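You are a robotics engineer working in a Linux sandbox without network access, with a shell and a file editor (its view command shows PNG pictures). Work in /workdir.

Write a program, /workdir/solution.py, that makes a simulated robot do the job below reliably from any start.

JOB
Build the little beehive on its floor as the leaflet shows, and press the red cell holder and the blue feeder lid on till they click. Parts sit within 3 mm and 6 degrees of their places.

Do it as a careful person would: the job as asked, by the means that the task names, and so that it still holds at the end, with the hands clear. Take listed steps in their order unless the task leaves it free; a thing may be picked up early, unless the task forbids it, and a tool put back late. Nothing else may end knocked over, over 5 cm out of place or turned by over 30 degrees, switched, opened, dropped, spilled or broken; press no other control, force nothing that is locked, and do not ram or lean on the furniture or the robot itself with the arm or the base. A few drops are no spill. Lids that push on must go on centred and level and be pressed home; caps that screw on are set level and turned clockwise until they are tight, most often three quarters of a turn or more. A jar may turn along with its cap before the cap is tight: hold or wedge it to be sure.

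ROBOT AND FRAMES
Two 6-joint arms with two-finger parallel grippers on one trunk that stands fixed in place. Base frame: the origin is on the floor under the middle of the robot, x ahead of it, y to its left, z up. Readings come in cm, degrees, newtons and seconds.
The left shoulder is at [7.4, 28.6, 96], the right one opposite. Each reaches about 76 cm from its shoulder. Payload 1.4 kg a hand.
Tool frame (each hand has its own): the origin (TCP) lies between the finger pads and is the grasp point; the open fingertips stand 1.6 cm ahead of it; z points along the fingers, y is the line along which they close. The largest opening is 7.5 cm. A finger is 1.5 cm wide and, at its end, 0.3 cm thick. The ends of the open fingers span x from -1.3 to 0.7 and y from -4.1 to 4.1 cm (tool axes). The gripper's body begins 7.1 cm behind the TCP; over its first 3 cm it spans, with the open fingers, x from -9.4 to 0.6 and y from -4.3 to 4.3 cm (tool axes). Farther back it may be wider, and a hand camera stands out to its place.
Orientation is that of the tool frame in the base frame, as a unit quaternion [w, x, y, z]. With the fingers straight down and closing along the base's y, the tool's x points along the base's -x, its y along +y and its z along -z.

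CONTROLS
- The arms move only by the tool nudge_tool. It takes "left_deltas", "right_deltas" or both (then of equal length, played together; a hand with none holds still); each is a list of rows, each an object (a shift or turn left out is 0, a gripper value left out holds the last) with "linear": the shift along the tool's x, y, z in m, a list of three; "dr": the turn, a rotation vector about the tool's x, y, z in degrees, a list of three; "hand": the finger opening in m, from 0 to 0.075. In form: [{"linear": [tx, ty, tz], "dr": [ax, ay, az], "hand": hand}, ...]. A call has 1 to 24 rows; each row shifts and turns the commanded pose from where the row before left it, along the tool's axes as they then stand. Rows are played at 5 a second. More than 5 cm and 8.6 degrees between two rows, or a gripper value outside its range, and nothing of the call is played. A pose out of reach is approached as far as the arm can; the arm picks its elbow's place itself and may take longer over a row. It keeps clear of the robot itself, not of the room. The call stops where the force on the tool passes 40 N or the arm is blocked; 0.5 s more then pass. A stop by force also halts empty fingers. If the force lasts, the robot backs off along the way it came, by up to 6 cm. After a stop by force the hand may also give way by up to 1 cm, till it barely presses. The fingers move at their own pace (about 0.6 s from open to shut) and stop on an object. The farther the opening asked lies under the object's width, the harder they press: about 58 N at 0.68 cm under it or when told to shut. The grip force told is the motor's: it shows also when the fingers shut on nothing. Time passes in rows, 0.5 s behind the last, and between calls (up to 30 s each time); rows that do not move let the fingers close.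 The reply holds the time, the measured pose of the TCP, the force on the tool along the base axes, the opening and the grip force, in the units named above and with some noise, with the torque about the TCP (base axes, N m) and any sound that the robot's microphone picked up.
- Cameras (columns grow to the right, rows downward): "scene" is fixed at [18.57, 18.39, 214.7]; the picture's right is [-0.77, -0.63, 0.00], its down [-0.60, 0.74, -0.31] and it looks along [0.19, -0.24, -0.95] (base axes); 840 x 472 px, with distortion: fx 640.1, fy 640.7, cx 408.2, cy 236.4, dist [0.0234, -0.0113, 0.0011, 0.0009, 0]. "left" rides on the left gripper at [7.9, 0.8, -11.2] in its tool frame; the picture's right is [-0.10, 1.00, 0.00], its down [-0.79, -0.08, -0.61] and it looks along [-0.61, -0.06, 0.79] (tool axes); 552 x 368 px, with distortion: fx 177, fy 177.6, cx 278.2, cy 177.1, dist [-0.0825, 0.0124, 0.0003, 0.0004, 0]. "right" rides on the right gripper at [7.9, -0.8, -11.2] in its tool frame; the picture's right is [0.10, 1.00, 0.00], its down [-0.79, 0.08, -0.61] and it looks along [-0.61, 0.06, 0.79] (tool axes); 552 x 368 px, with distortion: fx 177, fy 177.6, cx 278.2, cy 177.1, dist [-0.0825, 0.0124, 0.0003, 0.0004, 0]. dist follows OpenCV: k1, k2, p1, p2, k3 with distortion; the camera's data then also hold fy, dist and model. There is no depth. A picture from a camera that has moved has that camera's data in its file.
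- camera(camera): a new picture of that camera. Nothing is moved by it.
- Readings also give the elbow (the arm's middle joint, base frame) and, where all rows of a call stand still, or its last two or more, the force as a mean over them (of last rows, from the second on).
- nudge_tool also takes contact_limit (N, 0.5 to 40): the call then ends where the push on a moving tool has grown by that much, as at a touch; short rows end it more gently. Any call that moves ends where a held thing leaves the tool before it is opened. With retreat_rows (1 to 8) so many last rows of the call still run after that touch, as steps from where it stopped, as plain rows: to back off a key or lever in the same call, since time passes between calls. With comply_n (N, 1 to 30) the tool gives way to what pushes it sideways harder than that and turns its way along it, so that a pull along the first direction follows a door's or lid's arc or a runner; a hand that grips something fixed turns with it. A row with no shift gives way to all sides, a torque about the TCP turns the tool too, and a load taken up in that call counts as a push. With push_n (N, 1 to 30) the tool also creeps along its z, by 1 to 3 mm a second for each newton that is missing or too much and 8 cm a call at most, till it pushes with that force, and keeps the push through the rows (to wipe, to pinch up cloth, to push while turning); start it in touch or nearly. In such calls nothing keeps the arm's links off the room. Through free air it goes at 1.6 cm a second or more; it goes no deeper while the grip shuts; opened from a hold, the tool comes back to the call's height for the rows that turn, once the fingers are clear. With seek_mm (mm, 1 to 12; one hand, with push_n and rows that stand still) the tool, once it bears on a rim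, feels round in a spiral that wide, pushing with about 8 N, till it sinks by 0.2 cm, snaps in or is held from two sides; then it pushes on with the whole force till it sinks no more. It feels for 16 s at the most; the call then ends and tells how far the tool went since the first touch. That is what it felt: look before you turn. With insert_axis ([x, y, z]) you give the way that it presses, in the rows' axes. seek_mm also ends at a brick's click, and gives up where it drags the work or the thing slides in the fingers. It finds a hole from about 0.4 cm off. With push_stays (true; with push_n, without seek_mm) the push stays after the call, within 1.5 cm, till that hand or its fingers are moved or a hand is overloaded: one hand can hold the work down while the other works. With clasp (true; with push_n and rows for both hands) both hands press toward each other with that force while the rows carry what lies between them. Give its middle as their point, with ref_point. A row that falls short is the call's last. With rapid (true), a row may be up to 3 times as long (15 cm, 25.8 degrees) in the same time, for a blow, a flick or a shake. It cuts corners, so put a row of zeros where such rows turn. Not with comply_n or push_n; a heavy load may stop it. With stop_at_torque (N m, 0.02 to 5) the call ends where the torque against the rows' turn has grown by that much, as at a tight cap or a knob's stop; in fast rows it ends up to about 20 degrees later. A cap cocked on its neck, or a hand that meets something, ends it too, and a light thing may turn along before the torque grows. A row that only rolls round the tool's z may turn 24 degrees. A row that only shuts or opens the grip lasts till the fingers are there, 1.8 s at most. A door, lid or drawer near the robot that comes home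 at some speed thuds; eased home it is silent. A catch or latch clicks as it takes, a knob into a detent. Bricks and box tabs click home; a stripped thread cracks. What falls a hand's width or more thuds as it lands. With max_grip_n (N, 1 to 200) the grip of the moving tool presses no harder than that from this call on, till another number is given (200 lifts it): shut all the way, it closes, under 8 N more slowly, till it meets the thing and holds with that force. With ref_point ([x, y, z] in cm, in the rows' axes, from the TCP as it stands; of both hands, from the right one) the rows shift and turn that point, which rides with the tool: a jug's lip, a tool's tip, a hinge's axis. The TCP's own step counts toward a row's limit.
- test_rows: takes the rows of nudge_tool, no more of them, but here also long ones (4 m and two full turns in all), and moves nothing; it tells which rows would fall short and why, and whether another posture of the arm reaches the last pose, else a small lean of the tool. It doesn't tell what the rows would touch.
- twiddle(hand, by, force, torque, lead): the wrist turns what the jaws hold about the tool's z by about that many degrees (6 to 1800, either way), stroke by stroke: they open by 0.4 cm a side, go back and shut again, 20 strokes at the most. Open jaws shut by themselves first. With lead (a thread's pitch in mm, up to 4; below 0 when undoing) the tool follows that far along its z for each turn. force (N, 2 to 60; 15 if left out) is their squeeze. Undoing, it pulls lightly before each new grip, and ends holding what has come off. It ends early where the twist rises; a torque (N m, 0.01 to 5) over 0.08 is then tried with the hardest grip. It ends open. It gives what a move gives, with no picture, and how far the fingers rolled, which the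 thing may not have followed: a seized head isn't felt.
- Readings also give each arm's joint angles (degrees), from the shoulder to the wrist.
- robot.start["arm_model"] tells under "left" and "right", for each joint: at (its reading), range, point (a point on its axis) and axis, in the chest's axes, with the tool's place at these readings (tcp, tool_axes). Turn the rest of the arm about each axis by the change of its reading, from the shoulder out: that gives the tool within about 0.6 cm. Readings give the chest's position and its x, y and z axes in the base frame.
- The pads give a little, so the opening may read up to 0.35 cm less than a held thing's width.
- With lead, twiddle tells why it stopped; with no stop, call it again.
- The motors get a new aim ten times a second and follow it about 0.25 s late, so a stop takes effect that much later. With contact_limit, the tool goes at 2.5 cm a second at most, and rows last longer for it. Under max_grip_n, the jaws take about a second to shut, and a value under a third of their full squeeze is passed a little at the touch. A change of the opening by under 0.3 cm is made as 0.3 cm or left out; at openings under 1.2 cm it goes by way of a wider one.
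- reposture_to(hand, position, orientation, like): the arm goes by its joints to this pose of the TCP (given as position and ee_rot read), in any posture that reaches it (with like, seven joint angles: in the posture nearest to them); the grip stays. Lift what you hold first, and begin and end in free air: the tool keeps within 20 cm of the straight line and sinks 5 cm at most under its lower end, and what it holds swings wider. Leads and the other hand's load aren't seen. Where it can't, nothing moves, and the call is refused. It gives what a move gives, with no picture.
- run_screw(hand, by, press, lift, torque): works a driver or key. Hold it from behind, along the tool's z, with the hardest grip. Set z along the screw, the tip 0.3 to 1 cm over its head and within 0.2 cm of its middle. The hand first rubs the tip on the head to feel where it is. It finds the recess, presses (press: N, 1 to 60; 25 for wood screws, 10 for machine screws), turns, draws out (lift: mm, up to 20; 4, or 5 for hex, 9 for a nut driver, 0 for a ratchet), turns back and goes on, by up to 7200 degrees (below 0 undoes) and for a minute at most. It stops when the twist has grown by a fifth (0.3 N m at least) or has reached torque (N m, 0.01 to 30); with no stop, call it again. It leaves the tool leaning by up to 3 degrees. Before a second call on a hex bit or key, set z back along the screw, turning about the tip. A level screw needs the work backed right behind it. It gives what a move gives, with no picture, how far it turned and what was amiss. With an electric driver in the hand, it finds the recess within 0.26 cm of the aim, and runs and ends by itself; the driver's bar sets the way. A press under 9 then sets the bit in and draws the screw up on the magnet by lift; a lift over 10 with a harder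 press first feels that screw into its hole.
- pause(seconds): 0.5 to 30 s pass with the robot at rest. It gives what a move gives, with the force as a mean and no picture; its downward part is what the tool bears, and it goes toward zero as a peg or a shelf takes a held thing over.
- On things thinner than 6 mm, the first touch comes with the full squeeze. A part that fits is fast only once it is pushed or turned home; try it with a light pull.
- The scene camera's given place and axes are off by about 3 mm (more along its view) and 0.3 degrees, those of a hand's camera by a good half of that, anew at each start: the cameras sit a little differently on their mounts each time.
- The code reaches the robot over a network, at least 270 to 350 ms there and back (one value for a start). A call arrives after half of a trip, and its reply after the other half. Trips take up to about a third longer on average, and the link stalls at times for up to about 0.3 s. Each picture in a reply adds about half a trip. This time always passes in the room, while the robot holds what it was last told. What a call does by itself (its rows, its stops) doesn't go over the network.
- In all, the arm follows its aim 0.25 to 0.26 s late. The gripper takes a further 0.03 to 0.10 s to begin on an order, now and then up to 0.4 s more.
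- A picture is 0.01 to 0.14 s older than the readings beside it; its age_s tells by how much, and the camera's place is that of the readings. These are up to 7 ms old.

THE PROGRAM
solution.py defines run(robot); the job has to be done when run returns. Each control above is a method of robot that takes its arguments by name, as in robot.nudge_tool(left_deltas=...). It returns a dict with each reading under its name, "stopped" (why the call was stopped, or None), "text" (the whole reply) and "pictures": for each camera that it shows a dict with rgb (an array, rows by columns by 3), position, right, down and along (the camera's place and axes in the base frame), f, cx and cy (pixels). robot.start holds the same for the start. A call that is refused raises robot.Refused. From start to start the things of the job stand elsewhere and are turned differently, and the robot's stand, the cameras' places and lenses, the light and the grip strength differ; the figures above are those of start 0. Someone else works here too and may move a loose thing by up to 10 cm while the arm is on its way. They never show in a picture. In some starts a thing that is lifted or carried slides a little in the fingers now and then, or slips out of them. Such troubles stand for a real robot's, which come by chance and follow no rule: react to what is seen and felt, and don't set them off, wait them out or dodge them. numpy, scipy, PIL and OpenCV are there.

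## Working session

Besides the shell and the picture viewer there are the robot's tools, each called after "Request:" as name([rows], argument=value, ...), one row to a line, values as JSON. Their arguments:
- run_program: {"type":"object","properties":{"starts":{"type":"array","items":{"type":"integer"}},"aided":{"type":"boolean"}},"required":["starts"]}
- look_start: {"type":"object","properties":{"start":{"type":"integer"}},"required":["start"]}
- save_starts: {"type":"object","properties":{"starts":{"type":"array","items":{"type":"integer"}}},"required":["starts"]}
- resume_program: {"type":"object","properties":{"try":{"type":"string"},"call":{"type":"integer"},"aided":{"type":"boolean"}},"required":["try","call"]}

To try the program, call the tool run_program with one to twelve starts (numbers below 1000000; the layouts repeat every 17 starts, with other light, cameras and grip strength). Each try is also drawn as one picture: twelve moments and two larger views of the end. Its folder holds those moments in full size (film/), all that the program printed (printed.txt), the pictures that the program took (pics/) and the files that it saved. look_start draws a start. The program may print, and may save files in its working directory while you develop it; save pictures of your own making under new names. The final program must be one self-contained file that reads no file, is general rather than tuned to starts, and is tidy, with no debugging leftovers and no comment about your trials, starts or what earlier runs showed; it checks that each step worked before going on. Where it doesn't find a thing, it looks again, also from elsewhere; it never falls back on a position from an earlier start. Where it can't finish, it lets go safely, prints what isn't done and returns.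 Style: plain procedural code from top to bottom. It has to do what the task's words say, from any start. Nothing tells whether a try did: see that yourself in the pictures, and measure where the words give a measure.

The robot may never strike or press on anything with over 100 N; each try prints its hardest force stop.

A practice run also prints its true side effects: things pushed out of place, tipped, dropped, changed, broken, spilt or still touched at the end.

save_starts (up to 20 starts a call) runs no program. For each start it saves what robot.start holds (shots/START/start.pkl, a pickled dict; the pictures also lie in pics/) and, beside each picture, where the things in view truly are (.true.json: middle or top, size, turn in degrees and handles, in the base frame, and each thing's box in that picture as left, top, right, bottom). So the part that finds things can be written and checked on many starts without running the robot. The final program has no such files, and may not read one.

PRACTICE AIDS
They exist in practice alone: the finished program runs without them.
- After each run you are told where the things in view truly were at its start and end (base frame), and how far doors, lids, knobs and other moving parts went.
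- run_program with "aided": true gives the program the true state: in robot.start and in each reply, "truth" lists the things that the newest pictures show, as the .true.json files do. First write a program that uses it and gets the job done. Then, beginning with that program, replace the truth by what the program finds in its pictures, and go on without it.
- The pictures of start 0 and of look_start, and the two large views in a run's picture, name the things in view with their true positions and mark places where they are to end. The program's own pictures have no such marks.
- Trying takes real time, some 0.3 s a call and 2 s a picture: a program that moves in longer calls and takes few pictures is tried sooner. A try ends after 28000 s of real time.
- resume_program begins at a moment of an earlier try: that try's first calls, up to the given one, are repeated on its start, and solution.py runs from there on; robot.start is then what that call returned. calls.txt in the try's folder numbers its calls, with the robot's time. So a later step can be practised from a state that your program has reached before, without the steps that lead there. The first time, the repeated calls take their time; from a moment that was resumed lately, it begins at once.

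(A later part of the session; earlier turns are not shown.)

```bash
cd /workdir; ls; wc -l src/* dev/*.py; cat src/a_geometry.py src/b_shapes.py src/c_arm.py
```

```text
dev
pics
runs
shots
solution.py
src
start0
tab.py
v
   79 src/a_geometry.py
  111 src/b_shapes.py
   74 src/c_arm.py
   86 src/d_world.py
  148 src/e_fit.py
   91 src/f_parts.py
  208 src/g_find.py
   12 dev/al.py
   56 dev/ba.py
   27 dev/col.py
   39 dev/core.py
   29 dev/dims.py
   18 dev/e1.py
   32 dev/e2.py
   26 dev/e3.py
   35 dev/e4.py
   46 dev/e5.py
   12 dev/e6.py
   39 dev/explib.py
   30 dev/fing.py
  152 dev/kin.py
   18 dev/kin0.py
   27 dev/rect.py
   24 dev/rv.py
    8 dev/sheet.py
    9 dev/t.py
   32 dev/tf.py
 1468 total
"""Builds the little beehive as its leaflet shows.

Every part has a shape model whose edges are fitted to the cameras' pictures. The fits tell where the parts are, where
the hands truly are and how a part sits in the fingers; the hands are steered by them. Lengths are in cm, angles in
degrees, poses are 4 x 4 matrices, and a part's origin is the middle of its underside.
"""
import itertools

import cv2
import numpy as np
from scipy.ndimage import binary_fill_holes
from scipy.spatial import ConvexHull
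from scipy.spatial.transform import Rotation

# ---------------------------------------------------------------------------------------------------------- geometry

UP = np.array([0.0, 0.0, 1.0])


def pose(place=(0, 0, 0), axes=np.eye(3)):
    out = np.eye(4)
    out[:3, :3], out[:3, 3] = axes, place
    return out


def turned(x=0.0, y=0.0, z=0.0):
    """The pose that turns by the rotation vector (x, y, z)."""
    return pose(axes=cv2.Rodrigues(np.radians([float(x), float(y), float(z)]))[0])


def shifted(x=0.0, y=0.0, z=0.0):
    return pose((x, y, z))


def stepped(step):
    """The pose of a step: three shifts and a rotation vector."""
    return shifted(*step[:3]) @ turned(*step[3:])


def inverse(frame):
    return pose(-frame[:3, :3].T @ frame[:3, 3], frame[:3, :3].T)


def step_between(first, second):
    """The step, in the first pose's axes, that leads to the second."""
    change = inverse(first) @ second
    return np.r_[change[:3, 3], Rotation.from_matrix(change[:3, :3]).as_rotvec(degrees=True)]


def between(first, second, share):
    return first @ stepped(step_between(first, second) * share)


def carried(frame, points):
    return points @ frame[:3, :3].T + frame[:3, 3]


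def into(frame, points):
    return (points - frame[:3, 3]) @ frame[:3, :3]


def length(vectors):
    return np.sqrt(np.sum(np.square(vectors), axis=-1))


def unit(vectors):
    return vectors / (length(vectors)[..., None] + 1e-12)


def yaw_of(frame):
    return np.degrees(np.arctan2(frame[1, 0] - frame[0, 1], frame[0, 0] + frame[1, 1]))


def tilt_of(frame):
    return np.degrees(np.arccos(np.clip(frame[2, 2], -1, 1)))


def wrapped(angle, period=360.0):
    return (angle + period / 2) % period - period / 2


# ------------------------------------------------------------------------------------------------------------ shapes
# A box is (x from, x to, y from, y to, z from, z to); a tube is (x, y, inner radius, outer radius, z from, z to).

def mirrored(box, axes):
    """The box and its mirror images in x, y or both."""
    boxes = [tuple(box)]
    if "x" in axes:
        boxes += [(-b[1], -b[0]) + b[2:] for b in boxes]
    if "y" in axes:
        boxes += [b[:2] + (-b[3], -b[2]) + b[4:] for b in boxes]
    return boxes


def depth_outside(shape, points):
    """How far the points lie outside the shape; below zero inside."""
    depth = np.full(len(points), np.inf)
    for box in shape["boxes"]:
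        over = np.maximum(box[0::2] - points, points - box[1::2])
        depth = np.minimum(depth, length(np.maximum(over, 0)) + np.minimum(over.max(axis=1), 0))
    for x, y, inner, outer, low, high in shape["tubes"]:
        radius = np.hypot(points[:, 0] - x, points[:, 1] - y)
        across = np.maximum(radius - outer, inner - radius) if inner else radius - outer
        over = np.c_[across, np.maximum(low - points[:, 2], points[:, 2] - high)]
        depth = np.minimum(depth, length(np.maximum(over, 0)) + np.minimum(over.max(axis=1), 0))
    return depth


def circle(x, y, radius, z, spacing):
    angles = np.linspace(0, 2 * np.pi, max(12, int(2 * np.pi * radius / spacing)), endpoint=False)
    outward = np.c_[np.cos(angles), np.sin(angles), 0 * angles]
    return np.array([x, y, z]) + radius * outward, np.cross(UP, outward), outward


def make_shape(boxes=(), tubes=(), holes=(), spacing=0.3):
    """A shape with points along its creases. Holes (x, y, radius, z) only add their rims."""
    shape = {"boxes": np.array(boxes, float).reshape(-1, 6), "tubes": np.array(tubes, float).reshape(-1, 6)}
    lines = []
    for box, axis, i, j in itertools.product(shape["boxes"], range(3), (0, 1), (0, 1)):
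        first, second = (axis + 1) % 3, (axis + 2) % 3
        low, high = box[2 * axis:2 * axis + 2]
        count = max(1, int((high - low) / spacing))
        points = np.zeros((count, 3))
        points[:, axis] = low + (np.arange(count) + 0.5) * (high - low) / count
        points[:, first], points[:, second] = box[2 * first + i], box[2 * second + j]
        lines.append([points] + [np.tile(np.eye(3)[k], (count, 1)) for k in (axis, first)])
    for x, y, inner, outer, low, high in shape["tubes"]:
        lines += [circle(x, y, radius, z, spacing / 2) for radius in (inner, outer) if radius for z in (low, high)]
    points, along, across = (np.vstack(column) for column in zip(*lines))
    third = np.cross(along, across)
    filled = sum(depth_outside(shape, points + 0.02 * (i * across + j * third)) < 0 for i in (-1, 1) for j in (-1, 1))
    keep = np.flatnonzero(filled % 2 == 1)
    keep = keep[np.unique(np.round(np.c_[points, along][keep], 2), axis=0, return_index=True)[1]]
    rims = [circle(*hole, spacing / 2) for hole in holes]
    shape["points"] = np.vstack([points[keep]] + [rim[0] for rim in rims])
    shape["along"] = np.vstack([along[keep]] + [rim[1] for rim in rims])
    shape["low"], shape["high"] = shape["points"].min(axis=0), shape["points"].max(axis=0)
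    return shape


def outline_of(shape, eye):
    """Points on the shape's edges as seen from eye, with the edges' directions."""
    points, along = [shape["points"]], [shape["along"]]
    for x, y, _, radius, low, high in shape["tubes"]:
        bearing = np.arctan2(eye[1] - y, eye[0] - x)
        spread = np.arccos(radius / max(np.hypot(eye[0] - x, eye[1] - y), radius))
        heights = np.arange(low + 0.1, high - 0.05, 0.15)
        for angle in (bearing - spread, bearing + spread):
            points.append(np.array([x + radius * np.cos(angle), y + radius * np.sin(angle), 0]) + np.outer(heights, UP))
            along.append(np.tile(UP, (len(heights), 1)))
    return np.vstack(points), np.vstack(along)


def slab(eye, rays, low, high):
    """Where the rays enter and leave the space between low and high, as shares of their length."""
    first, second = (low - eye) / rays, (high - eye) / rays
    return np.minimum(first, second), np.maximum(first, second)


def within_radius(eye, rays, radius):
    """Where the rays enter and leave an upright cylinder round the origin."""
    square, cross = np.sum(rays[:, :2] ** 2, axis=1), rays[:, :2] @ eye[:2]
    root = cross ** 2 - square * (eye[:2] @ eye[:2] - radius ** 2)
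    half = np.where(root > 0, np.sqrt(np.abs(root)), -1e9)
    return (-cross - half) / square, (-cross + half) / square


def first_hit(shape, eye, points, grown=0.0):
    """The share of the way from eye to each point at which the shape, grown a little, is met; inf for none."""
    rays = points - eye
    rays = np.where(np.abs(rays) < 1e-9, 1e-9, rays)
    hit = np.full(len(points), np.inf)
    enter, leave = slab(eye, rays, shape["low"] - abs(grown), shape["high"] + abs(grown))
    near = np.flatnonzero(enter.max(axis=1) < leave.min(axis=1))
    rays = rays[near]
    spans = []
    for box in shape["boxes"]:
        enter, leave = slab(eye, rays, box[0::2] - grown, box[1::2] + grown)
        spans.append((enter.max(axis=1), leave.min(axis=1)))
    for x, y, inner, outer, low, high in shape["tubes"]:
        top, bottom = slab(eye[2], rays[:, 2], low - grown, high + grown)
        enter, leave = within_radius(eye - (x, y, 0), rays, outer + grown)
        enter, leave = np.maximum(enter, top), np.minimum(leave, bottom)
        if inner:
            hollow_from, hollow_to = within_radius(eye - (x, y, 0), rays, inner - grown)
            enter = np.where((hollow_from < enter) & (enter < hollow_to), hollow_to, enter)
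        spans.append((enter, leave))
    for enter, leave in spans:
        hit[near] = np.minimum(hit[near], np.where((enter < leave) & (enter > 0), enter, np.inf))
    return hit


# --------------------------------------------------------------------------------------------------------------- arms
# Joint angles are counted here as: swing, shoulder, elbow, wrist pitch, wrist yaw, roll; the same way on both arms.

HANDS = ("left", "right")
ARM_FOOT = {"left": np.array([6.0, 30.0, 96.0]), "right": np.array([6.0, -30.0, 96.0])}
LINKS = np.array([[0, 0, 0], [2, 0, 0], [0, 0, 26.4], [-6, 0, 24.5], [0, 0, 7.4], [0, 0, 0], [4.4, 0, 16.63]])
JOINT_AXES = np.eye(3)[[2, 1, 1, 1, 0, 2]]
JOINT_LOW = np.array([-140.0, -88.0, 14.0, -88.0, -88.0, -118.0])
JOINT_HIGH = np.array([140.0, 118.0, 175.0, 88.0, 88.0, 118.0])


def joint_frames(hand, joints):
    """The frames of the six joints and, last, of the tool."""
    frames = [pose(ARM_FOOT[hand])]
    for link, axis, angle in zip(LINKS, JOINT_AXES, joints):
        frames.append(frames[-1] @ shifted(*link) @ turned(*axis * angle))
    return frames[1:] + [frames[-1] @ shifted(*LINKS[6])]


def tool_at(hand, joints):
    return joint_frames(hand, joints)[6]


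def joints_for(hand, tools):
    """The joint angles for one tool pose or a stack of them; out of reach, the elbow's angle falls under its range."""
    axes = tools[..., :3, :3]
    wrist = tools[..., :3, 3] - axes @ LINKS[6] - ARM_FOOT[hand]
    swing = np.arctan2(wrist[..., 1], wrist[..., 0])
    cos, sin = np.cos(swing)[..., None], np.sin(swing)[..., None]
    outward, sideways = cos * axes[..., 0, :] + sin * axes[..., 1, :], cos * axes[..., 1, :] - sin * axes[..., 0, :]
    pitch = np.arctan2(outward[..., 2], axes[..., 2, 2]) % (2 * np.pi)
    out = length(wrist[..., :2]) - LINKS[1, 0] - LINKS[4, 2] * np.sin(pitch)
    up = wrist[..., 2] - LINKS[4, 2] * np.cos(pitch)
    upper, fore = length(LINKS[2:4])
    cos_bend = (out ** 2 + up ** 2 - upper ** 2 - fore ** 2) / (2 * upper * fore)
    bend = np.arccos(np.clip(cos_bend, -1, 1)) - np.maximum(cos_bend - 1, 0)
    shoulder = np.arctan2(out, up) - np.arctan2(fore * np.sin(bend), upper + fore * np.cos(bend))
    elbow = bend - np.arctan2(LINKS[3, 0], LINKS[3, 2])
    yaw, roll = np.arcsin(np.clip(-sideways[..., 2], -1, 1)), np.arctan2(sideways[..., 0], sideways[..., 1])
    return np.degrees(np.stack([swing, shoulder, elbow, pitch - shoulder - elbow, yaw, roll], axis=-1))


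def jacobian(hand, joints):
    """The tool's shift and turn, in the base's axes, for a degree of each joint."""
    frames = joint_frames(hand, joints)
    axes = np.array([frame[:3, :3] @ axis for frame, axis in zip(frames, JOINT_AXES)])
    levers = frames[6][:3, 3] - np.array([frame[:3, 3] for frame in frames[:6]])
    return np.vstack([np.radians(np.cross(axes, levers)).T, axes.T])


def read_tool(reply, hand):
    return pose(reply[hand + "_position"], Rotation.from_quat(np.roll(reply[hand + "_ee_rot"], -1)).as_matrix())


def read_joints(reply, hand):
    """The joint angles, from their own coarse readings and the finer reading of the tool's position."""
    side = 1 if hand == "right" else -1
    joints = (np.delete(reply[hand + "_joint angles"], 2) - [0, 0, 0, 0, 90, 0]) * [side, 1, 1, 1, side, side]
    chest = pose(reply["chest position"], np.transpose(reply["chest axes"])) @ shifted(z=-ARM_FOOT[hand][2])
    missing = into(chest, np.array(reply[hand + "_position"])) - tool_at(hand, joints)[:3, 3]
    rates = jacobian(hand, joints)[:3]
    return joints + rates.T @ np.linalg.solve(rates @ rates.T + 0.03 * np.eye(3), missing)


def row_between(first, second):
    step = step_between(first, second)
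    return {"linear": (step[:3] / 100).tolist(), "dr": step[3:].tolist()}


def tool_pose(place, heading=0.0, pitch=0.0, roll=0.0):
    """The tool with its fingers down, then pitched toward the heading and rolled about the fingers."""
    return shifted(*place) @ turned(z=heading) @ turned(y=180 - pitch) @ turned(z=roll)
```

```bash
cd /workdir; cat src/d_world.py src/e_fit.py
```

```text
# -------------------------------------------------------------------------------------------------------------- world
# WORLD holds what the program believes: each body's pose, relative to its parent where it has one. A held part is a
# child of its hand, and a part that is built in is a child of the part that carries it.

WORLD = {}
ARMS = {hand: {} for hand in HANDS}
RANDOM = np.random.default_rng(0)


def where(name):
    body = WORLD[name]
    return body["pose"] if body["parent"] is None else where(body["parent"]) @ body["pose"]


def put(name, frame, parent=None):
    WORLD[name] = {"parent": parent, "pose": frame if parent is None else inverse(where(parent)) @ frame}


def lineage(name):
    return [] if name is None else [name] + lineage(WORLD[name]["parent"])


def things():
    return [name for name in WORLD if name in SHAPES]


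def corners(x, y, z):
    return np.array(list(itertools.product(x, y, z)), float)


def make_hull(points):
    hull = ConvexHull(points)
    return {"corners": points[hull.vertices], "planes": np.unique(np.round(hull.equations, 4), axis=0),
            "faces": points[hull.simplices]}


# The hand in the tool's axes; a finger as it stands on the side of +y with the grip shut.
FINGER_NECK = corners((-2.6, 0.65), (0, 0.58), (-1.2,))
FINGER_HULLS = [make_hull(np.vstack([corners((-0.35, 0.65), (0, 0.2), (1.6,)), FINGER_NECK])),
                make_hull(np.vstack([FINGER_NECK, corners((-6.0, 0.65), (0, 2.3), (-5.4,)),
                                     corners((-7.5, 0.65), (0, 2.3), (-7.2,))]))]
PALM_HULLS = [make_hull(corners((-9.4, 0.65), (-4.3, 4.3), (-10.1, -6.4))),
              make_hull(corners((-7.4, -1.4), (-3.0, 3.0), (-19.0, -10.1)))]
CAMERA_HULLS = [make_hull(corners((6.8, 10.2), (-2.2, 2.2), (-13.6, -10.0))),
                make_hull(corners((-1.4, 8.0), (-1.2, 1.2), (-14.5, -12.0)))]
LINK_HULLS = {1: make_hull(corners((-4.5, 4.5), (-5.0, 5.0), (-4.0, 31.0))),
              2: make_hull(corners((-9.5, -2.0), (-4.0, 4.0), (-4.0, 28.0))),
              3: make_hull(corners((-8.5, 3.5), (-3.5, 3.5), (-3.0, 10.5)))}


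def robot_hulls(hand, with_camera=True):
    """The arm's convex pieces, each with its pose."""
    tool, half = where(hand), ARMS[hand]["opening"] / 2
    frames = joint_frames(hand, ARMS[hand]["joints"])
    pieces = [(hull, frames[index]) for index, hull in LINK_HULLS.items()]
    pieces += [(hull, tool) for hull in PALM_HULLS + (CAMERA_HULLS if with_camera else [])]
    return pieces + [(hull, tool @ np.diag([1, side, 1, 1]) @ shifted(y=half))
                     for hull in FINGER_HULLS for side in (-1, 1)]


def hull_hides(hull, eye, points, grown):
    normals, offsets = hull["planes"][:, :3], hull["planes"][:, 3] - grown
    rates = (points - eye) @ normals.T
    shares = -(normals @ eye + offsets) / np.where(np.abs(rates) < 1e-9, 1e-9, rates)
    return np.where(rates < 0, shares, 0).max(axis=1) < np.minimum(np.where(rates >= 0, shares, 1).min(axis=1), 1)


def robot_hides(camera, points):
    eye = where(camera)[:3, 3]
    hidden = np.zeros(len(points), bool)
    for hand in HANDS:
        own = hand in lineage(camera)
        for hull, frame in robot_hulls(hand, with_camera=not own):
            hidden |= hull_hides(hull, into(frame, eye), into(frame, points), 0.15 if own else 0.4)
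    return hidden


def things_hide(camera, points, names):
    eye = where(camera)[:3, 3]
    hidden = np.zeros(len(points), bool)
    for name in names:
        frame = where(name)
        hidden |= first_hit(SHAPES[name], into(frame, eye), into(frame, points), -0.02) < 1
    return hidden


# ------------------------------------------------------------------------------------- fitting the shapes to pictures

PROFILE_STEP = 0.5      # pixels between the samples across an edge
EDGE_NOISE = 1.0        # pixels


def make_view(camera, picture):
    image = np.ascontiguousarray(picture["rgb"][..., :3], np.float32)
    lens = (picture["f"], picture.get("fy", picture["f"]), picture["cx"], picture["cy"], *picture.get("dist", [0] * 5))
    return {"camera": camera + " camera", "image": image, "soft": cv2.GaussianBlur(image, (0, 0), 0.6), "lens": lens}


def camera_pose(picture):
    axes = np.transpose([picture["right"], picture["down"], picture["along"]])
    return pose(picture["position"], Rotation.from_matrix(axes).as_matrix())


def project(view, points):
    """The pixels of points in the base frame, and whether they lie in the picture."""
    fx, fy, cx, cy, k1, k2, p1, p2, k3 = view["lens"]
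    local = into(where(view["camera"]), points)
    depth = np.maximum(local[..., 2], 1e-3)
    x, y = np.clip(local[..., 0] / depth, -3, 3), np.clip(local[..., 1] / depth, -3, 3)
    square = x * x + y * y
    radial = 1 + square * (k1 + square * (k2 + square * k3))
    u = cx + fx * (x * radial + 2 * p1 * x * y + p2 * (square + 2 * x * x))
    v = cy + fy * (y * radial + 2 * p2 * x * y + p1 * (square + 2 * y * y))
    rows, columns = view["image"].shape[:2]
    inside = (local[..., 2] > 1) & (u > 2) & (u < columns - 3) & (v > 2) & (v < rows - 3)
    return np.stack([u, v], axis=-1), inside & (square < 1.5 * (cx ** 2 + cy ** 2) / fx ** 2)


def colours_at(image, pixels):
    """The picture's values at rows of pixels."""
    return cv2.remap(image, pixels.astype(np.float32), None, cv2.INTER_CUBIC, borderMode=cv2.BORDER_REPLICATE)


def visible_edges(view, names):
    """The points on these bodies' edges that the view should show, each in its body's own frame."""
    eye = where(view["camera"])[:3, 3]
    edges = {}
    for name in names:
        frame = where(name)
        points, along = outline_of(OUTLINES[name], into(frame, eye))
        world = carried(frame, points)
        pixels, inside = project(view, world)
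        run = length(project(view, world + along @ frame[:3, :3].T * 0.25)[0] - pixels)
        keep = np.flatnonzero(inside & (np.cumsum(np.minimum(run / 2, 1)) % 1 < run / 2))
        if name in SHAPES:
            keep = keep[~things_hide(view["camera"], world[keep], things())]
            keep = keep[~robot_hides(view["camera"], world[keep])]
        if len(keep):
            edges[name] = points[keep], along[keep]
    return edges


def measure_edges(view, edges, reach):
    """For each edge point: how its pixel moves across the edge, and the picture's edges within reach of it."""
    world = np.vstack([carried(where(name), points) for name, (points, _) in edges.items()])
    along = np.vstack([along @ where(name)[:3, :3].T for name, (_, along) in edges.items()])
    pixels = project(view, world)[0]
    motion = np.stack([project(view, world + 0.01 * axis)[0] - pixels for axis in np.eye(3)], axis=-1) / 0.01
    tangent = unit(np.einsum("nij,nj->ni", motion, along))
    normal = tangent[:, ::-1] * (1, -1)
    offsets = np.arange(-reach - 1, reach + 1.1, PROFILE_STEP)
    across = pixels[:, None] + offsets[:, None] * normal[:, None]
    profile = sum(colours_at(view["soft"], across + shift * tangent[:, None]) for shift in (-1.2, 0, 1.2)) / 3
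    slope = length(profile[:, 2:] - profile[:, :-2]) / (2 * PROFILE_STEP)
    before, middle, after = slope[:, :-2], slope[:, 1:-1], slope[:, 2:]
    contrast = middle / (length(profile[:, 2:-2]) + 50)
    quality = np.where((middle > before) & (middle >= after) & (contrast > 0.015), contrast / (contrast + 0.06), 0)
    exact = offsets[2:-2] + PROFILE_STEP * (after - before) / np.maximum(4 * middle - 2 * before - 2 * after, 1e-6)
    best = np.argsort(-quality, axis=1)[:, :max(3, int(reach * 0.6))]
    return {"camera": view["camera"], "world": world, "push": np.einsum("ni,nij->nj", normal, motion),
            "owner": np.concatenate([[name] * len(points) for name, (points, _) in edges.items()]),
            "offset": np.take_along_axis(exact, best, 1), "quality": np.take_along_axis(quality, best, 1)}


def edge_rates(found, name):
    """How far each edge point moves across its edge, in pixels, for each unit of a step of this body."""
    frame = where(name)
    moved = [owner for owner in set(found["owner"]) if name in lineage(owner)]
    sign = np.isin(found["owner"], moved).astype(float) - (name in lineage(found["camera"]))
    push = found["push"] @ frame[:3, :3] * sign[:, None]
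    return np.c_[push, np.radians(np.cross(into(frame, found["world"]), push))]


def nearest_edges(offset, quality, expected, gate):
    """For expected offsets, with any number of leading axes: the likeliest edge's offset and its weight."""
    weight = quality / (1 + ((offset - expected[..., None]) / gate) ** 2) ** 2
    best = weight.argmax(axis=-1)[..., None]
    return np.take_along_axis(offset + 0 * weight, best, -1)[..., 0], np.take_along_axis(weight, best, -1)[..., 0]


def lock_on(views, names, body, spread, tries=150):
    """Moves one body to the best of many local fits, begun at random within its spread."""
    edges = [(view, visible_edges(view, names)) for view in views]
    edges = [(view, seen) for view, seen in edges if seen]
    rates = [edge_rates(measure_edges(view, seen, 2), body) * spread for view, seen in edges]
    if not edges or np.count_nonzero(length(np.vstack(rates))) < 12:
        return
    rates = np.vstack(rates)
    used = RANDOM.permutation(np.flatnonzero(length(rates)))[:400]
    reach = int(np.clip(2.5 * np.percentile(length(rates[used]), 80) + 3, 5, 30))
    found = [measure_edges(view, seen, reach) for view, seen in edges]
    offset, quality = (np.vstack([part[key] for part in found])[used] for key in ("offset", "quality"))
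    rates = rates[used]
    grid = np.arange(-reach - 6, reach + 6.1, 0.25)
    squares = (rates[:, :, None] * rates[:, None]).reshape(-1, 36)
    steps = RANDOM.normal(size=(tries, 6)) * np.linspace(0, 1.4, tries)[:, None] ** 0.5
    for gate in (4.0, 2.5, 1.5):
        targets, weights = nearest_edges(offset, quality, grid[:, None] + 0 * offset[:, 0], gate)
        for _ in range(4):
            cells = np.clip(np.rint((steps @ rates.T - grid[0]) / 0.25), 0, len(grid) - 1).astype(int)
            target, weight = (np.take_along_axis(table, cells, 0) for table in (targets, weights))
            normal = (weight @ squares).reshape(-1, 6, 6) + np.eye(6) * gate ** 2
            steps = np.linalg.solve(normal, ((weight * target) @ rates)[..., None])[..., 0]
    best = np.argmax(weight.sum(axis=1) - (0.3 + len(used) / 300) * np.sum(steps ** 2, axis=1))
    WORLD[body]["pose"] = WORLD[body]["pose"] @ stepped(steps[best] * spread)


def refine(views, names, spreads, expected):
    """Fits all bodies in spreads together, each held toward its expected pose. Returns for each name how many edge
    points should show and what share of them does."""
    bodies = list(spreads)
    scale = np.concatenate([spreads[body] for body in bodies])
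    tally = {name: np.zeros(2) for name in names}
    for gates in ((2.0, 1.5, 1.2), (1.2, 1.0, 1.0, 1.0)):
        edges = [(view, visible_edges(view, names)) for view in views]
        found = [measure_edges(view, seen, 4) for view, seen in edges if seen]
        if not found:
            return {name: (0, 0.0) for name in names}
        rates = np.vstack([np.hstack([edge_rates(part, body) for body in bodies]) for part in found]) * scale
        offset, quality = (np.vstack([part[key] for part in found]) for key in ("offset", "quality"))
        strayed = np.concatenate([step_between(expected[body], WORLD[body]["pose"]) for body in bodies]) / scale
        step = np.zeros(len(scale))
        for gate in gates:
            target, weight = nearest_edges(offset, quality, rates @ step, gate)
            weighted = rates.T * weight / EDGE_NOISE ** 2
            step = np.linalg.solve(weighted @ rates + np.eye(len(scale)), weighted @ target - strayed)
        for body, change in zip(bodies, (step * scale).reshape(-1, 6)):
            WORLD[body]["pose"] = WORLD[body]["pose"] @ stepped(change)
    owner = np.concatenate([part["owner"] for part in found])
    matched = ((np.abs(offset - (rates @ step)[:, None]) < 0.8) & (quality > 0)).any(axis=1)
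    return {name: (np.sum(owner == name), matched[owner == name].sum() / max(1, np.sum(owner == name)))
            for name in names}
```

```bash
cd /workdir; cat src/f_parts.py src/g_find.py
```

```text
# -------------------------------------------------------------------------------------------------------------- parts
# The hive's x runs along its long side, and its entrance faces -y.

TABLE = 74.0
FRAMES = ["frame 1", "frame 2", "frame 3", "frame 4"]
ORDER = ["grille", "block", "box", *FRAMES, "dummy", "crown", "holder", "dish", "cup", "lid", "roof"]

SHAPES = {
    "floor": make_shape(
        mirrored((7.5, 8.9, -6.5, 6.5, 0, 0.8), "x") + mirrored((4.2, 8.9, -6.5, 6.5, 0.8, 1.2), "x")
        + mirrored((-4.2, 4.2, 2.7, 6.5, 0.8, 1.2), "y") + mirrored((4.95, 8.9, -6.5, 6.5, 1.2, 1.6), "x")
        + mirrored((-4.95, 4.95, 3.45, 6.5, 1.2, 1.6), "y") + mirrored((7.7, 8.9, -6.5, 6.5, 1.6, 3.2), "x")
        + mirrored((3.55, 7.7, -6.5, -5.3, 1.6, 3.2), "x") + mirrored((6.9, 7.55, 4.5, 5.15, 1.6, 3.9), "xy")
        + mirrored((2.5, 3.3, -5.15, -4.9, 1.6, 1.9), "x") + mirrored((2.5, 3.3, -6.9, -6.65, 1.6, 1.9), "x")
        + [(-7.7, 7.7, 5.3, 6.5, 1.6, 3.2), (-5.5, 5.5, -9.5, -6.5, 1.2, 1.6)]),
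    "grille": make_shape([(-4.8, 4.8, -3.3, 3.3, 0, 0.3), (-2, 2, -0.5, 0.5, 0.3, 1.6)]),
    "block": make_shape([(-3.4, 3.4, -0.6, 0.6, 0.6, 1.55)] + mirrored((1.2, 3.4, -0.6, 0.6, 0, 0.6), "x")),
    "box": make_shape(
        mirrored((7.7, 8.9, -6.5, 6.5, 0, 9), "x") + mirrored((-7.7, 7.7, 5.3, 6.5, 0, 8.2), "y")
        + mirrored((-7.7, 7.7, 6.1, 6.5, 8.2, 9), "y") + mirrored((0.9, 2.1, 5.45, 6.1, 8.2, 8.8), "xy")
        + mirrored((3.9, 5.1, 5.45, 6.1, 8.2, 8.8), "xy") + mirrored((6.9, 7.5, 5.45, 6.1, 8.2, 8.8), "xy"),
        [(x, 0, 0, 0.25, 9, 9.75) for x in (-8.2, 8.2)]),
    **dict.fromkeys(FRAMES, make_shape(
        [(-0.8, 0.8, -6, 6, 6.8, 7.6), (-0.6, 0.6, -4.3, 4.3, 0, 0.6), (-0.2, 0.2, -4.3, 4.3, 0.6, 6.8)]
        + mirrored((-0.6, 0.6, 4.3, 4.9, 0, 6.8), "y"))),
    "dummy": make_shape([(-0.8, 0.8, -6, 6, 6.8, 7.6), (-0.4, 0.4, -4.9, 4.9, 0, 6.8)]),
    "crown": make_shape([(-8.9, 8.9, -6.5, 6.5, 0, 0.6), (0.4, 1.6, -3, 3, 0.6, 2.4)],
                        holes=[(-4.3, 0, 1.15, 0.6), (4.9, 0, 0.95, 0.6), (-8.2, 0, 0.38, 0.6), (8.2, 0, 0.38, 0.6)]),
    "holder": make_shape(tubes=[(0, 0, 0, 0.85, 0, 0.8), (0, 0, 0, 1.4, 0.8, 2.0)]),
    "dish": make_shape(tubes=[(0, 0, 0, 1.0, 0, 0.5), (0, 0, 0, 3.0, 0.5, 0.8), (0, 0, 2.7, 3.0, 0.8, 3.0),
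                              (0, 0, 0, 0.6, 0.8, 2.0)]),
    "cup": make_shape(tubes=[(0, 0, 0, 1.25, 0, 1.9)]),
    "lid": make_shape(tubes=[(0, 0, 0, 2.6, 0, 0.3), (0, 0, 0, 3.0, 0.3, 0.6), (0, 0, 0, 0.7, 0.6, 1.8)]),
    "roof": make_shape([(-9.9, 9.9, -7.5, 7.5, 0, 5.7), (-10, 10, -7.6, 7.6, 5.7, 6), (-4.5, 4.5, -0.9, 0.9, 6, 7.8)]),
    "stand": make_shape(
        [(-8.5, 8.5, -6.3, 6.3, 0, 0.6)] + mirrored((-8.5, 8.5, 5.4, 6.3, 0.6, 8), "y")
        + mirrored((1.1, 2.3, 5.4, 6.3, 8, 8.2), "xy") + mirrored((4.5, 5.7, 5.4, 6.3, 8, 8.2), "xy")
        + mirrored((7.9, 8.5, 5.4, 6.3, 8, 8.2), "xy")),
    "leaflet": make_shape([(-21, 21, -14.85, 14.85, 0, 0.2)], spacing=0.8)}
IN_STAND = {name: shifted(x, 0, 1.2) for name, x in zip(FRAMES + ["dummy"], (-6.8, -3.4, 3.4, 6.8, 0))}


def finger_outline(opening):
    """Points along the edges at which a hand's camera sees its own fingers against the room."""
    knots = np.array([(-4.4, 0.09, -3.4), (-1.58, -0.05, 0.02), (-0.35, -0.03, 1.49), (0.65, 0.03, 1.6),
                      (0.65, 0.24, 1.6), (0.6, 0.75, -1.08), (0.72, 2.0, -4.39)]) + (0, opening / 2, 0)
    lines = [np.linspace(knots[i], knots[i + 1], 15) * (1, side, 1) for i in (0, 1, 2, 4, 5) for side in (-1, 1)]
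    return {"points": np.vstack([(line[1:] + line[:-1]) / 2 for line in lines]), "tubes": [],
            "along": unit(np.vstack([np.diff(line, axis=0) for line in lines]))}


OUTLINES = {**SHAPES, **dict.fromkeys(HANDS, finger_outline(7.5))}


def make_part(fold, holds, carrier=None, seat=(0, 0, 0), depth=0.0, lift=0.0, clicks=False):
    """fold: in how many turns the part looks the same. holds: where the fingertips take it, as (x, y, z, heading,
    width). depth: how far above its seat it can catch on a rim. lift: from how high it has to come straight down."""
    grasps = [(tool_pose((x, y, z + 0.5 * abs(np.sin(np.radians(pitch)))), heading, pitch) @ shifted(-0.15, 0, -1.6),
               width, pitch) for x, y, z, heading, width in holds for pitch in np.arange(-30, 61, 7.5)]
    return {"turns": np.array([turned(z=360 * i / fold) for i in range(fold)]), "round": fold > 2,
            "grasps": np.array([grasp[0] for grasp in grasps]), "widths": np.array([grasp[1] for grasp in grasps]),
            "pitches": np.array([grasp[2] for grasp in grasps]), "carrier": carrier, "seat": shifted(*seat),
            "depth": depth, "lift": max(lift, depth), "clicks": clicks}


BAR = [(0, 0, 6.6, 90, 1.6)]
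PARTS = {
    "floor": make_part(1, [(x, 0, 1.95, heading, 1.2) for x in (-8.3, 8.3) for heading in (-90, 90)]
                       + [(0, 5.9, 1.95, heading, 1.2) for heading in (0, 180)]),
    "grille": make_part(2, [(0, 0, 0.6, 0, 1.0)], "floor", (0, 0, 1.2), 0.4, 2.7),
    "block": make_part(2, [(0, 0, 0.4, 0, 1.2), (0, 0, 0.4, 90, 6.8)], "floor", (0, -5.9, 1.6), 1.6),
    "box": make_part(2, [(side * 8.3, 0, 6.8, 90, 1.2) for side in (-1, 1)]
                     + [(0, side * 5.9, 6.5, 0, 1.2) for side in (-1, 1)], "floor", (0, 0, 3.2), 0.7),
    **{name: make_part(2, BAR, "box", (x, 0, 1.4), 0.8, 8.2) for name, x in zip(FRAMES + ["dummy"], (-6, -3, 0, 3, 6))},
    "crown": make_part(1, [(1, 0, 0.95, heading, 1.2) for heading in (-90, 90)], "box", (0, 0, 9), 0.75),
    "holder": make_part(24, [(0, 0, 0.95, 0, 2.8)], "crown", (4.9, 0, -0.2), 0.8, 2.6, clicks=True),
    "dish": make_part(24, [(0, 0, 1.2, 0, 6.0)], "crown", (-4.3, 0, 0.1), 0.5, 2.3),
    "cup": make_part(24, [(0, 0, 0.8, 0, 2.5)], "dish", (0, 0, 0.8), 1.2, 2.2),
    "lid": make_part(24, [(0, 0, 0.85, 0, 1.4)], "dish", (0, 0, 2.7), 0.3, clicks=True),
    "roof": make_part(2, [(0, 0, 6.35, 0, 1.8)], "crown", (0, 0, -1.0), 1.6, 5.6)}


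def seat_in_hive(name):
    part = PARTS[name]
    return part["seat"] if part["carrier"] is None else seat_in_hive(part["carrier"]) @ part["seat"]


def is_built(name):
    return name in WORLD and "floor" in lineage(name)


# ------------------------------------------------------------------------------------------------------ finding things
# A tint is (log red/green, log blue/green, log brightness), less that of the table. A colour runs from shade to light.

COLOURS = {"table": ((0.0, 0.0, -0.7), (0.0, 0.0, 0.2)), "grey": ((0.14, -0.16, -0.5), (0.11, -0.09, 0.5)),
           "pine": ((0.36, -0.56, 0.1), (0.17, -0.26, 0.38)), "brown": ((0.52, -0.95, -1.2), (0.33, -0.42, -0.1)),
           "dark": ((0.55, -0.6, -1.8), (0.36, -0.25, -0.4)), "yellow": ((0.33, -1.3, -0.8), (0.19, -0.6, 0.25)),
           "sage": ((0.03, -0.43, -1.0), (0.04, -0.3, 0.25)), "green": ((-0.66, -0.7, -1.1), (-0.3, -0.42, 0.0)),
           "red": ((1.05, -0.2, -0.7), (0.55, -0.08, 0.05)), "blue": ((-0.38, 0.26, -0.6), (-0.13, 0.11, 0.15))}
PAINT = {"floor": ["brown"], "grille": ["grey"], "block": ["yellow"], "box": ["sage"], "dummy": ["dark"],
         "crown": ["pine"], "holder": ["red"], "dish": ["grey"], "cup": ["green"], "lid": ["blue"], "leaflet": ["grey"],
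         "roof": ["grey"], "stand": ["pine", "brown", "dark", "yellow"], **dict.fromkeys(FRAMES, ["pine"])}
TABLE_TINT = {}
CELLS = corners(np.arange(10, 100), np.arange(-70, 70), (TABLE,))   # the table's plane, centimetre by centimetre
GROUND = {"bare": np.zeros(len(CELLS), bool), "seen": np.zeros(len(CELLS), bool)}


def tint_of(colours):
    logs = np.log(np.maximum(colours, 0) + 10)
    return np.stack([logs[..., 0] - logs[..., 1], logs[..., 2] - logs[..., 1], logs.mean(axis=-1)], axis=-1)


def values_at(image, pixels):
    rows, columns = image.shape[:2]
    return image[np.clip(np.rint(pixels[..., 1]).astype(int), 0, rows - 1),
                 np.clip(np.rint(pixels[..., 0]).astype(int), 0, columns - 1)]


def learn_table_tint(view):
    """Takes the commonest bluish tint in the middle of the work area as the table's."""
    points = corners(np.arange(35, 70), np.arange(-40, 40), (TABLE,))
    pixels, inside = project(view, points)
    tints = tint_of(values_at(view["soft"], pixels[inside & ~robot_hides(view["camera"], points)]))
    blueness = tints[:, 1] - tints[:, 0]
    tint = np.median(tints[blueness >= np.percentile(blueness, 75)], axis=0)
    TABLE_TINT[view["camera"]] = np.median(tints[np.argsort(length((tints - tint)[:, :2]))[:len(tints) // 3]], axis=0)


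def colour_shares(view):
    """For each pixel: the share of each of COLOURS."""
    if "shares" not in view:
        tints = (tint_of(view["soft"]) - TABLE_TINT[view["camera"]]).astype(np.float32)
        likely = []
        for ends in np.array(list(COLOURS.values()), np.float32):
            width = 0.035 + 0.1 * length(ends.mean(axis=0)[:2])
            scale = np.array([width, width, 0.3], np.float32)
            away, run = (tints - ends[0]) / scale, (ends[1] - ends[0]) / scale
            away -= np.clip(away @ run / (run @ run), 0, 1)[..., None] * run
            likely.append((1 + np.sum(away * away, axis=-1) / 6) ** -4.5 / width ** 1.5)
        view["shares"] = np.stack(likely, axis=-1) / (sum(likely) + 0.15)[..., None]
    return view["shares"]


def map_ground(view):
    """Notes which cells the view shows, and where it shows the bare table."""
    pixels, inside = project(view, CELLS)
    seen = inside & ~robot_hides(view["camera"], CELLS) & ~things_hide(view["camera"], CELLS, things())
    GROUND["seen"] |= seen
    GROUND["bare"] |= seen & (values_at(colour_shares(view), pixels)[:, 0] > 0.6)
    solid = cv2.morphologyEx(GROUND["bare"].reshape(90, -1).astype(np.uint8), cv2.MORPH_OPEN, np.ones((3, 3)))
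    patches = cv2.connectedComponents(cv2.dilate(solid, np.ones((9, 9))))[1][solid > 0]
    GROUND["outline"] = ConvexHull(CELLS[solid.ravel() > 0][patches == np.bincount(patches).argmax(), :2]).equations


def off_table(points):
    """How far the points lie outside the part of the table that has been seen; below zero inside."""
    return np.max(points[..., :2] @ GROUND["outline"][:, :2].T + GROUND["outline"][:, 2], axis=-1)


def paint_of(name):
    return np.isin(list(COLOURS), PAINT[name]).astype(np.float32)


def family(name):
    return [other for other in things() if name in lineage(other)]


def top_samples(name):
    """Points on top of a thing and of what it carries, with their paints, and pairs of low and high points just beside
    it. They are given in the base's axes, from the point on the table under its origin."""
    members = family(name)
    extent = np.vstack([carried(where(member), SHAPES[member]["points"]) for member in members])[:, :2]
    across, along = (np.arange(low - 1.5, high + 1.5, 0.25) for low, high in zip(extent.min(axis=0), extent.max(axis=0)))
    grid = corners(across, along, (TABLE,))
    sky = where(name)[:3, 3] + 5000 * UP
    hits = np.array([first_hit(SHAPES[member], into(where(member), sky), into(where(member), grid)) for member in members])
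    height = np.maximum((sky[2] - TABLE) * (1 - hits.min(axis=0)), 0).astype(np.float32).reshape(len(across), -1)
    near, far = (cv2.dilate(height, cv2.getStructuringElement(cv2.MORPH_ELLIPSE, (size, size))) for size in (5, 7))
    core = RANDOM.permutation(np.flatnonzero(cv2.erode(height, np.ones((3, 3))) > 0))[:60]
    ring = RANDOM.permutation(np.flatnonzero(~binary_fill_holes(near) & (far > 0)))[:40]
    grid -= (*where(name)[:2, 3], TABLE)
    heights = height.ravel()[core] * (RANDOM.uniform(0.2, 1, len(core)) if name == "box" else 1)
    return (grid[core] + np.outer(heights, UP), np.array([paint_of(members[i]) for i in hits.argmin(axis=0)[core]]),
            np.array([grid[ring], grid[ring] + np.outer(far.ravel()[ring], UP)]))


def open_pixels(view, names):
    """A map of where the picture shows neither the robot nor these things."""
    fx, fy, cx, cy, *distortion = view["lens"]
    rows, columns = view["image"].shape[:2]
    pixels = corners(np.arange(1.5, rows, 4), np.arange(1.5, columns, 4), (0,))[:, None, 1::-1].copy()
    rays = cv2.undistortPoints(pixels, np.array([[fx, 0, cx], [0, fy, cy], [0, 0, 1]]), np.array(distortion, float))
    eye = where(view["camera"])
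    rays = np.c_[rays[:, 0], np.ones(len(rays))] @ eye[:3, :3].T
    points = eye[:3, 3] + rays * np.minimum((eye[2, 3] - TABLE) / np.maximum(-rays[:, 2], 1e-6), 400)[:, None]
    hidden = robot_hides(view["camera"], points) | things_hide(view["camera"], points, names)
    return ~cv2.resize(hidden.reshape(len(np.arange(1.5, rows, 4)), -1).astype(np.uint8), (columns, rows)).astype(bool)


def colour_match(view, shown, samples, places):
    """For each place (x, y, turn): how well the colours on and beside the thing fit, and what share of it shows."""
    core, paints, ring = samples
    points, count = np.vstack([core, *ring]), len(core)
    flat = (points[:, :2] @ (1, 1j)) * np.exp(1j * np.radians(places[:, 2:])) + places[:, :2] @ [[1], [1j]]
    pixels, inside = project(view, np.dstack([flat.real, flat.imag, 0 * flat.real + points[:, 2] + TABLE]))
    seen, shares = inside & values_at(shown, pixels), values_at(colour_shares(view), pixels)
    on = np.sum(np.sum(shares[:, :count] * paints, axis=-1) * seen[:, :count], axis=1) / (seen[:, :count].sum(axis=1) + 1)
    beside = 0.7 * shares[:, count:] @ paints.mean(axis=0) + 0.3 * (1 - shares[:, count:, 0])
    beside = np.where(seen[:, count:], beside, 0.15).reshape(len(places), 2, -1)
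    return on - beside.min(axis=1).mean(axis=1), seen[:, :count].mean(axis=1)


def joint_match(views, shown, samples, places):
    """The colour match over several views; what shows only a little counts for less."""
    match, share = np.transpose([colour_match(*pair, samples, places) for pair in zip(views, shown)], (1, 0, 2))
    return np.sum(match * share, axis=0) / np.maximum(share.sum(axis=0), 0.7)


def candidates(views, shown, name, samples):
    """The places (x, y, turn) on the table that the colours speak for, for a thing that lies as it does now."""
    size = length(SHAPES[name]["high"] - SHAPES[name]["low"])
    spacing = min(0.5 + size / 12, 2.5)
    span = 1 if is_round(name) else 180 if is_upright(name) and name not in ("floor", "crown") else 360
    places = corners(np.arange(12, 95, spacing), np.arange(-62, 56, spacing), np.arange(0, span, 22.5))
    places = places[off_table(places) < 3 - size / 5]
    few = samples[0][:16], samples[1][:16], samples[2][:, :6]
    places = places[np.argsort(-joint_match(views, shown, few, places))[:800]]
    for noise in (0.5, 0.4, 0.3, 0.2, 0.1):
        places = places[np.argsort(-joint_match(views, shown, samples, places))[:100]]
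        steps = RANDOM.normal(size=(7, len(places), 3)) * (spacing, spacing, 110 * spacing / size) * noise
        places = np.vstack([places, *(places + steps)])
    scores = joint_match(views, shown, samples, places)
    chosen = []
    for place in places[np.argsort(-scores)[:np.sum(scores > max(0.1, 0.6 * scores.max()))]]:
        if len(chosen) < 3 and all(length((place - other)[:2]) > 2 or abs(wrapped(place[2] - other[2], span)) > 12
                                   for other in chosen):
            chosen.append(place)
    return chosen + [place + 180 * UP for place in chosen[:1] if span == 360]


def is_upright(name):
    return tilt_of(where(name)) < 10


def is_round(name):
    return name in PARTS and PARTS[name]["round"] and is_upright(name)


def table_spread(name, shift, turn):
    """The spread of a thing that rests on the table."""
    if not is_upright(name):
        return np.array([shift] * 3 + [turn / 2] * 3)
    return np.array([shift, shift, 1e-3, 1e-3, 1e-3, 1e-3 if is_round(name) else turn])


def overall(fit, names=None):
    """The share of these bodies' edge points that a fit has matched."""
    counts, shares = np.transpose([fit[name] for name in names or fit])
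    return counts @ shares / (counts.sum() + 4)


def search(views, name, rest):
    """Looks all over the table for a thing that lies as in the pose rest. Returns a score and the best pose."""
    rest = shifted(*-rest[:2, 3]) @ rest
    put(name, rest)
    members, samples = family(name), top_samples(name)
    shown = [open_pixels(view, [other for other in things() if other not in members]) for view in views]
    best = 0.0, rest
    for x, y, turn in candidates(views, shown, name, samples):
        put(name, shifted(x, y) @ turned(z=turn) @ rest)
        for share in (1.0, 0.4):
            lock_on(views, members, name, table_spread(name, 0.6 * share, 5 * share))
        fit = refine(views, members, {name: table_spread(name, 0.5, 4)}, {name: where(name)})
        place = np.array([[*where(name)[:2, 3], yaw_of(where(name) @ inverse(rest))]])
        score = joint_match(views, shown, samples, place)[0] * overall(fit)
        best = max(best, (score, where(name)), key=lambda pair: pair[0])
    return best


def aim_by_colour(view, hand):
    """Turns a hand about its camera till the known things and the bare table show in their colours."""
    loose = [name for name in things() if WORLD[name]["parent"] is None]
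    samples = [top_samples(name) for name in loose]
    ground = CELLS[RANDOM.permutation(np.flatnonzero(GROUND["bare"] & (np.abs(CELLS[:, 1]) < 50)))[:400]]
    points = np.vstack([ground] + [core + (*where(name)[:2, 3], TABLE) for name, (core, _, _) in zip(loose, samples)])
    paints = np.vstack([np.tile(np.eye(len(COLOURS))[0], (len(ground), 1))] + [sample[1] for sample in samples])
    keep = ~things_hide(view["camera"], points + 0.1 * UP, things())
    eye, shown = where(view["camera"]), open_pixels(view, [])
    local, paints = into(eye, points[keep]), paints[keep]
    turns = np.zeros((1, 3))
    for noise, count in ((3.5, 1500), (1.0, 30), (0.4, 30)):
        turns = (turns[:, None] + RANDOM.normal(size=(len(turns), count, 3)) * noise).reshape(-1, 3)
        pixels, inside = project(view, carried(eye, local @ Rotation.from_rotvec(turns, degrees=True).as_matrix()))
        match = np.sum(values_at(colour_shares(view), pixels) * paints, axis=-1)
        scores = np.where(inside & values_at(shown, pixels), match, 0.55).mean(axis=1)
        turns = turns[np.argsort(-scores)[:15]]
    put(hand, eye @ turned(*turns[0]) @ inverse(WORLD[view["camera"]]["pose"]))
```

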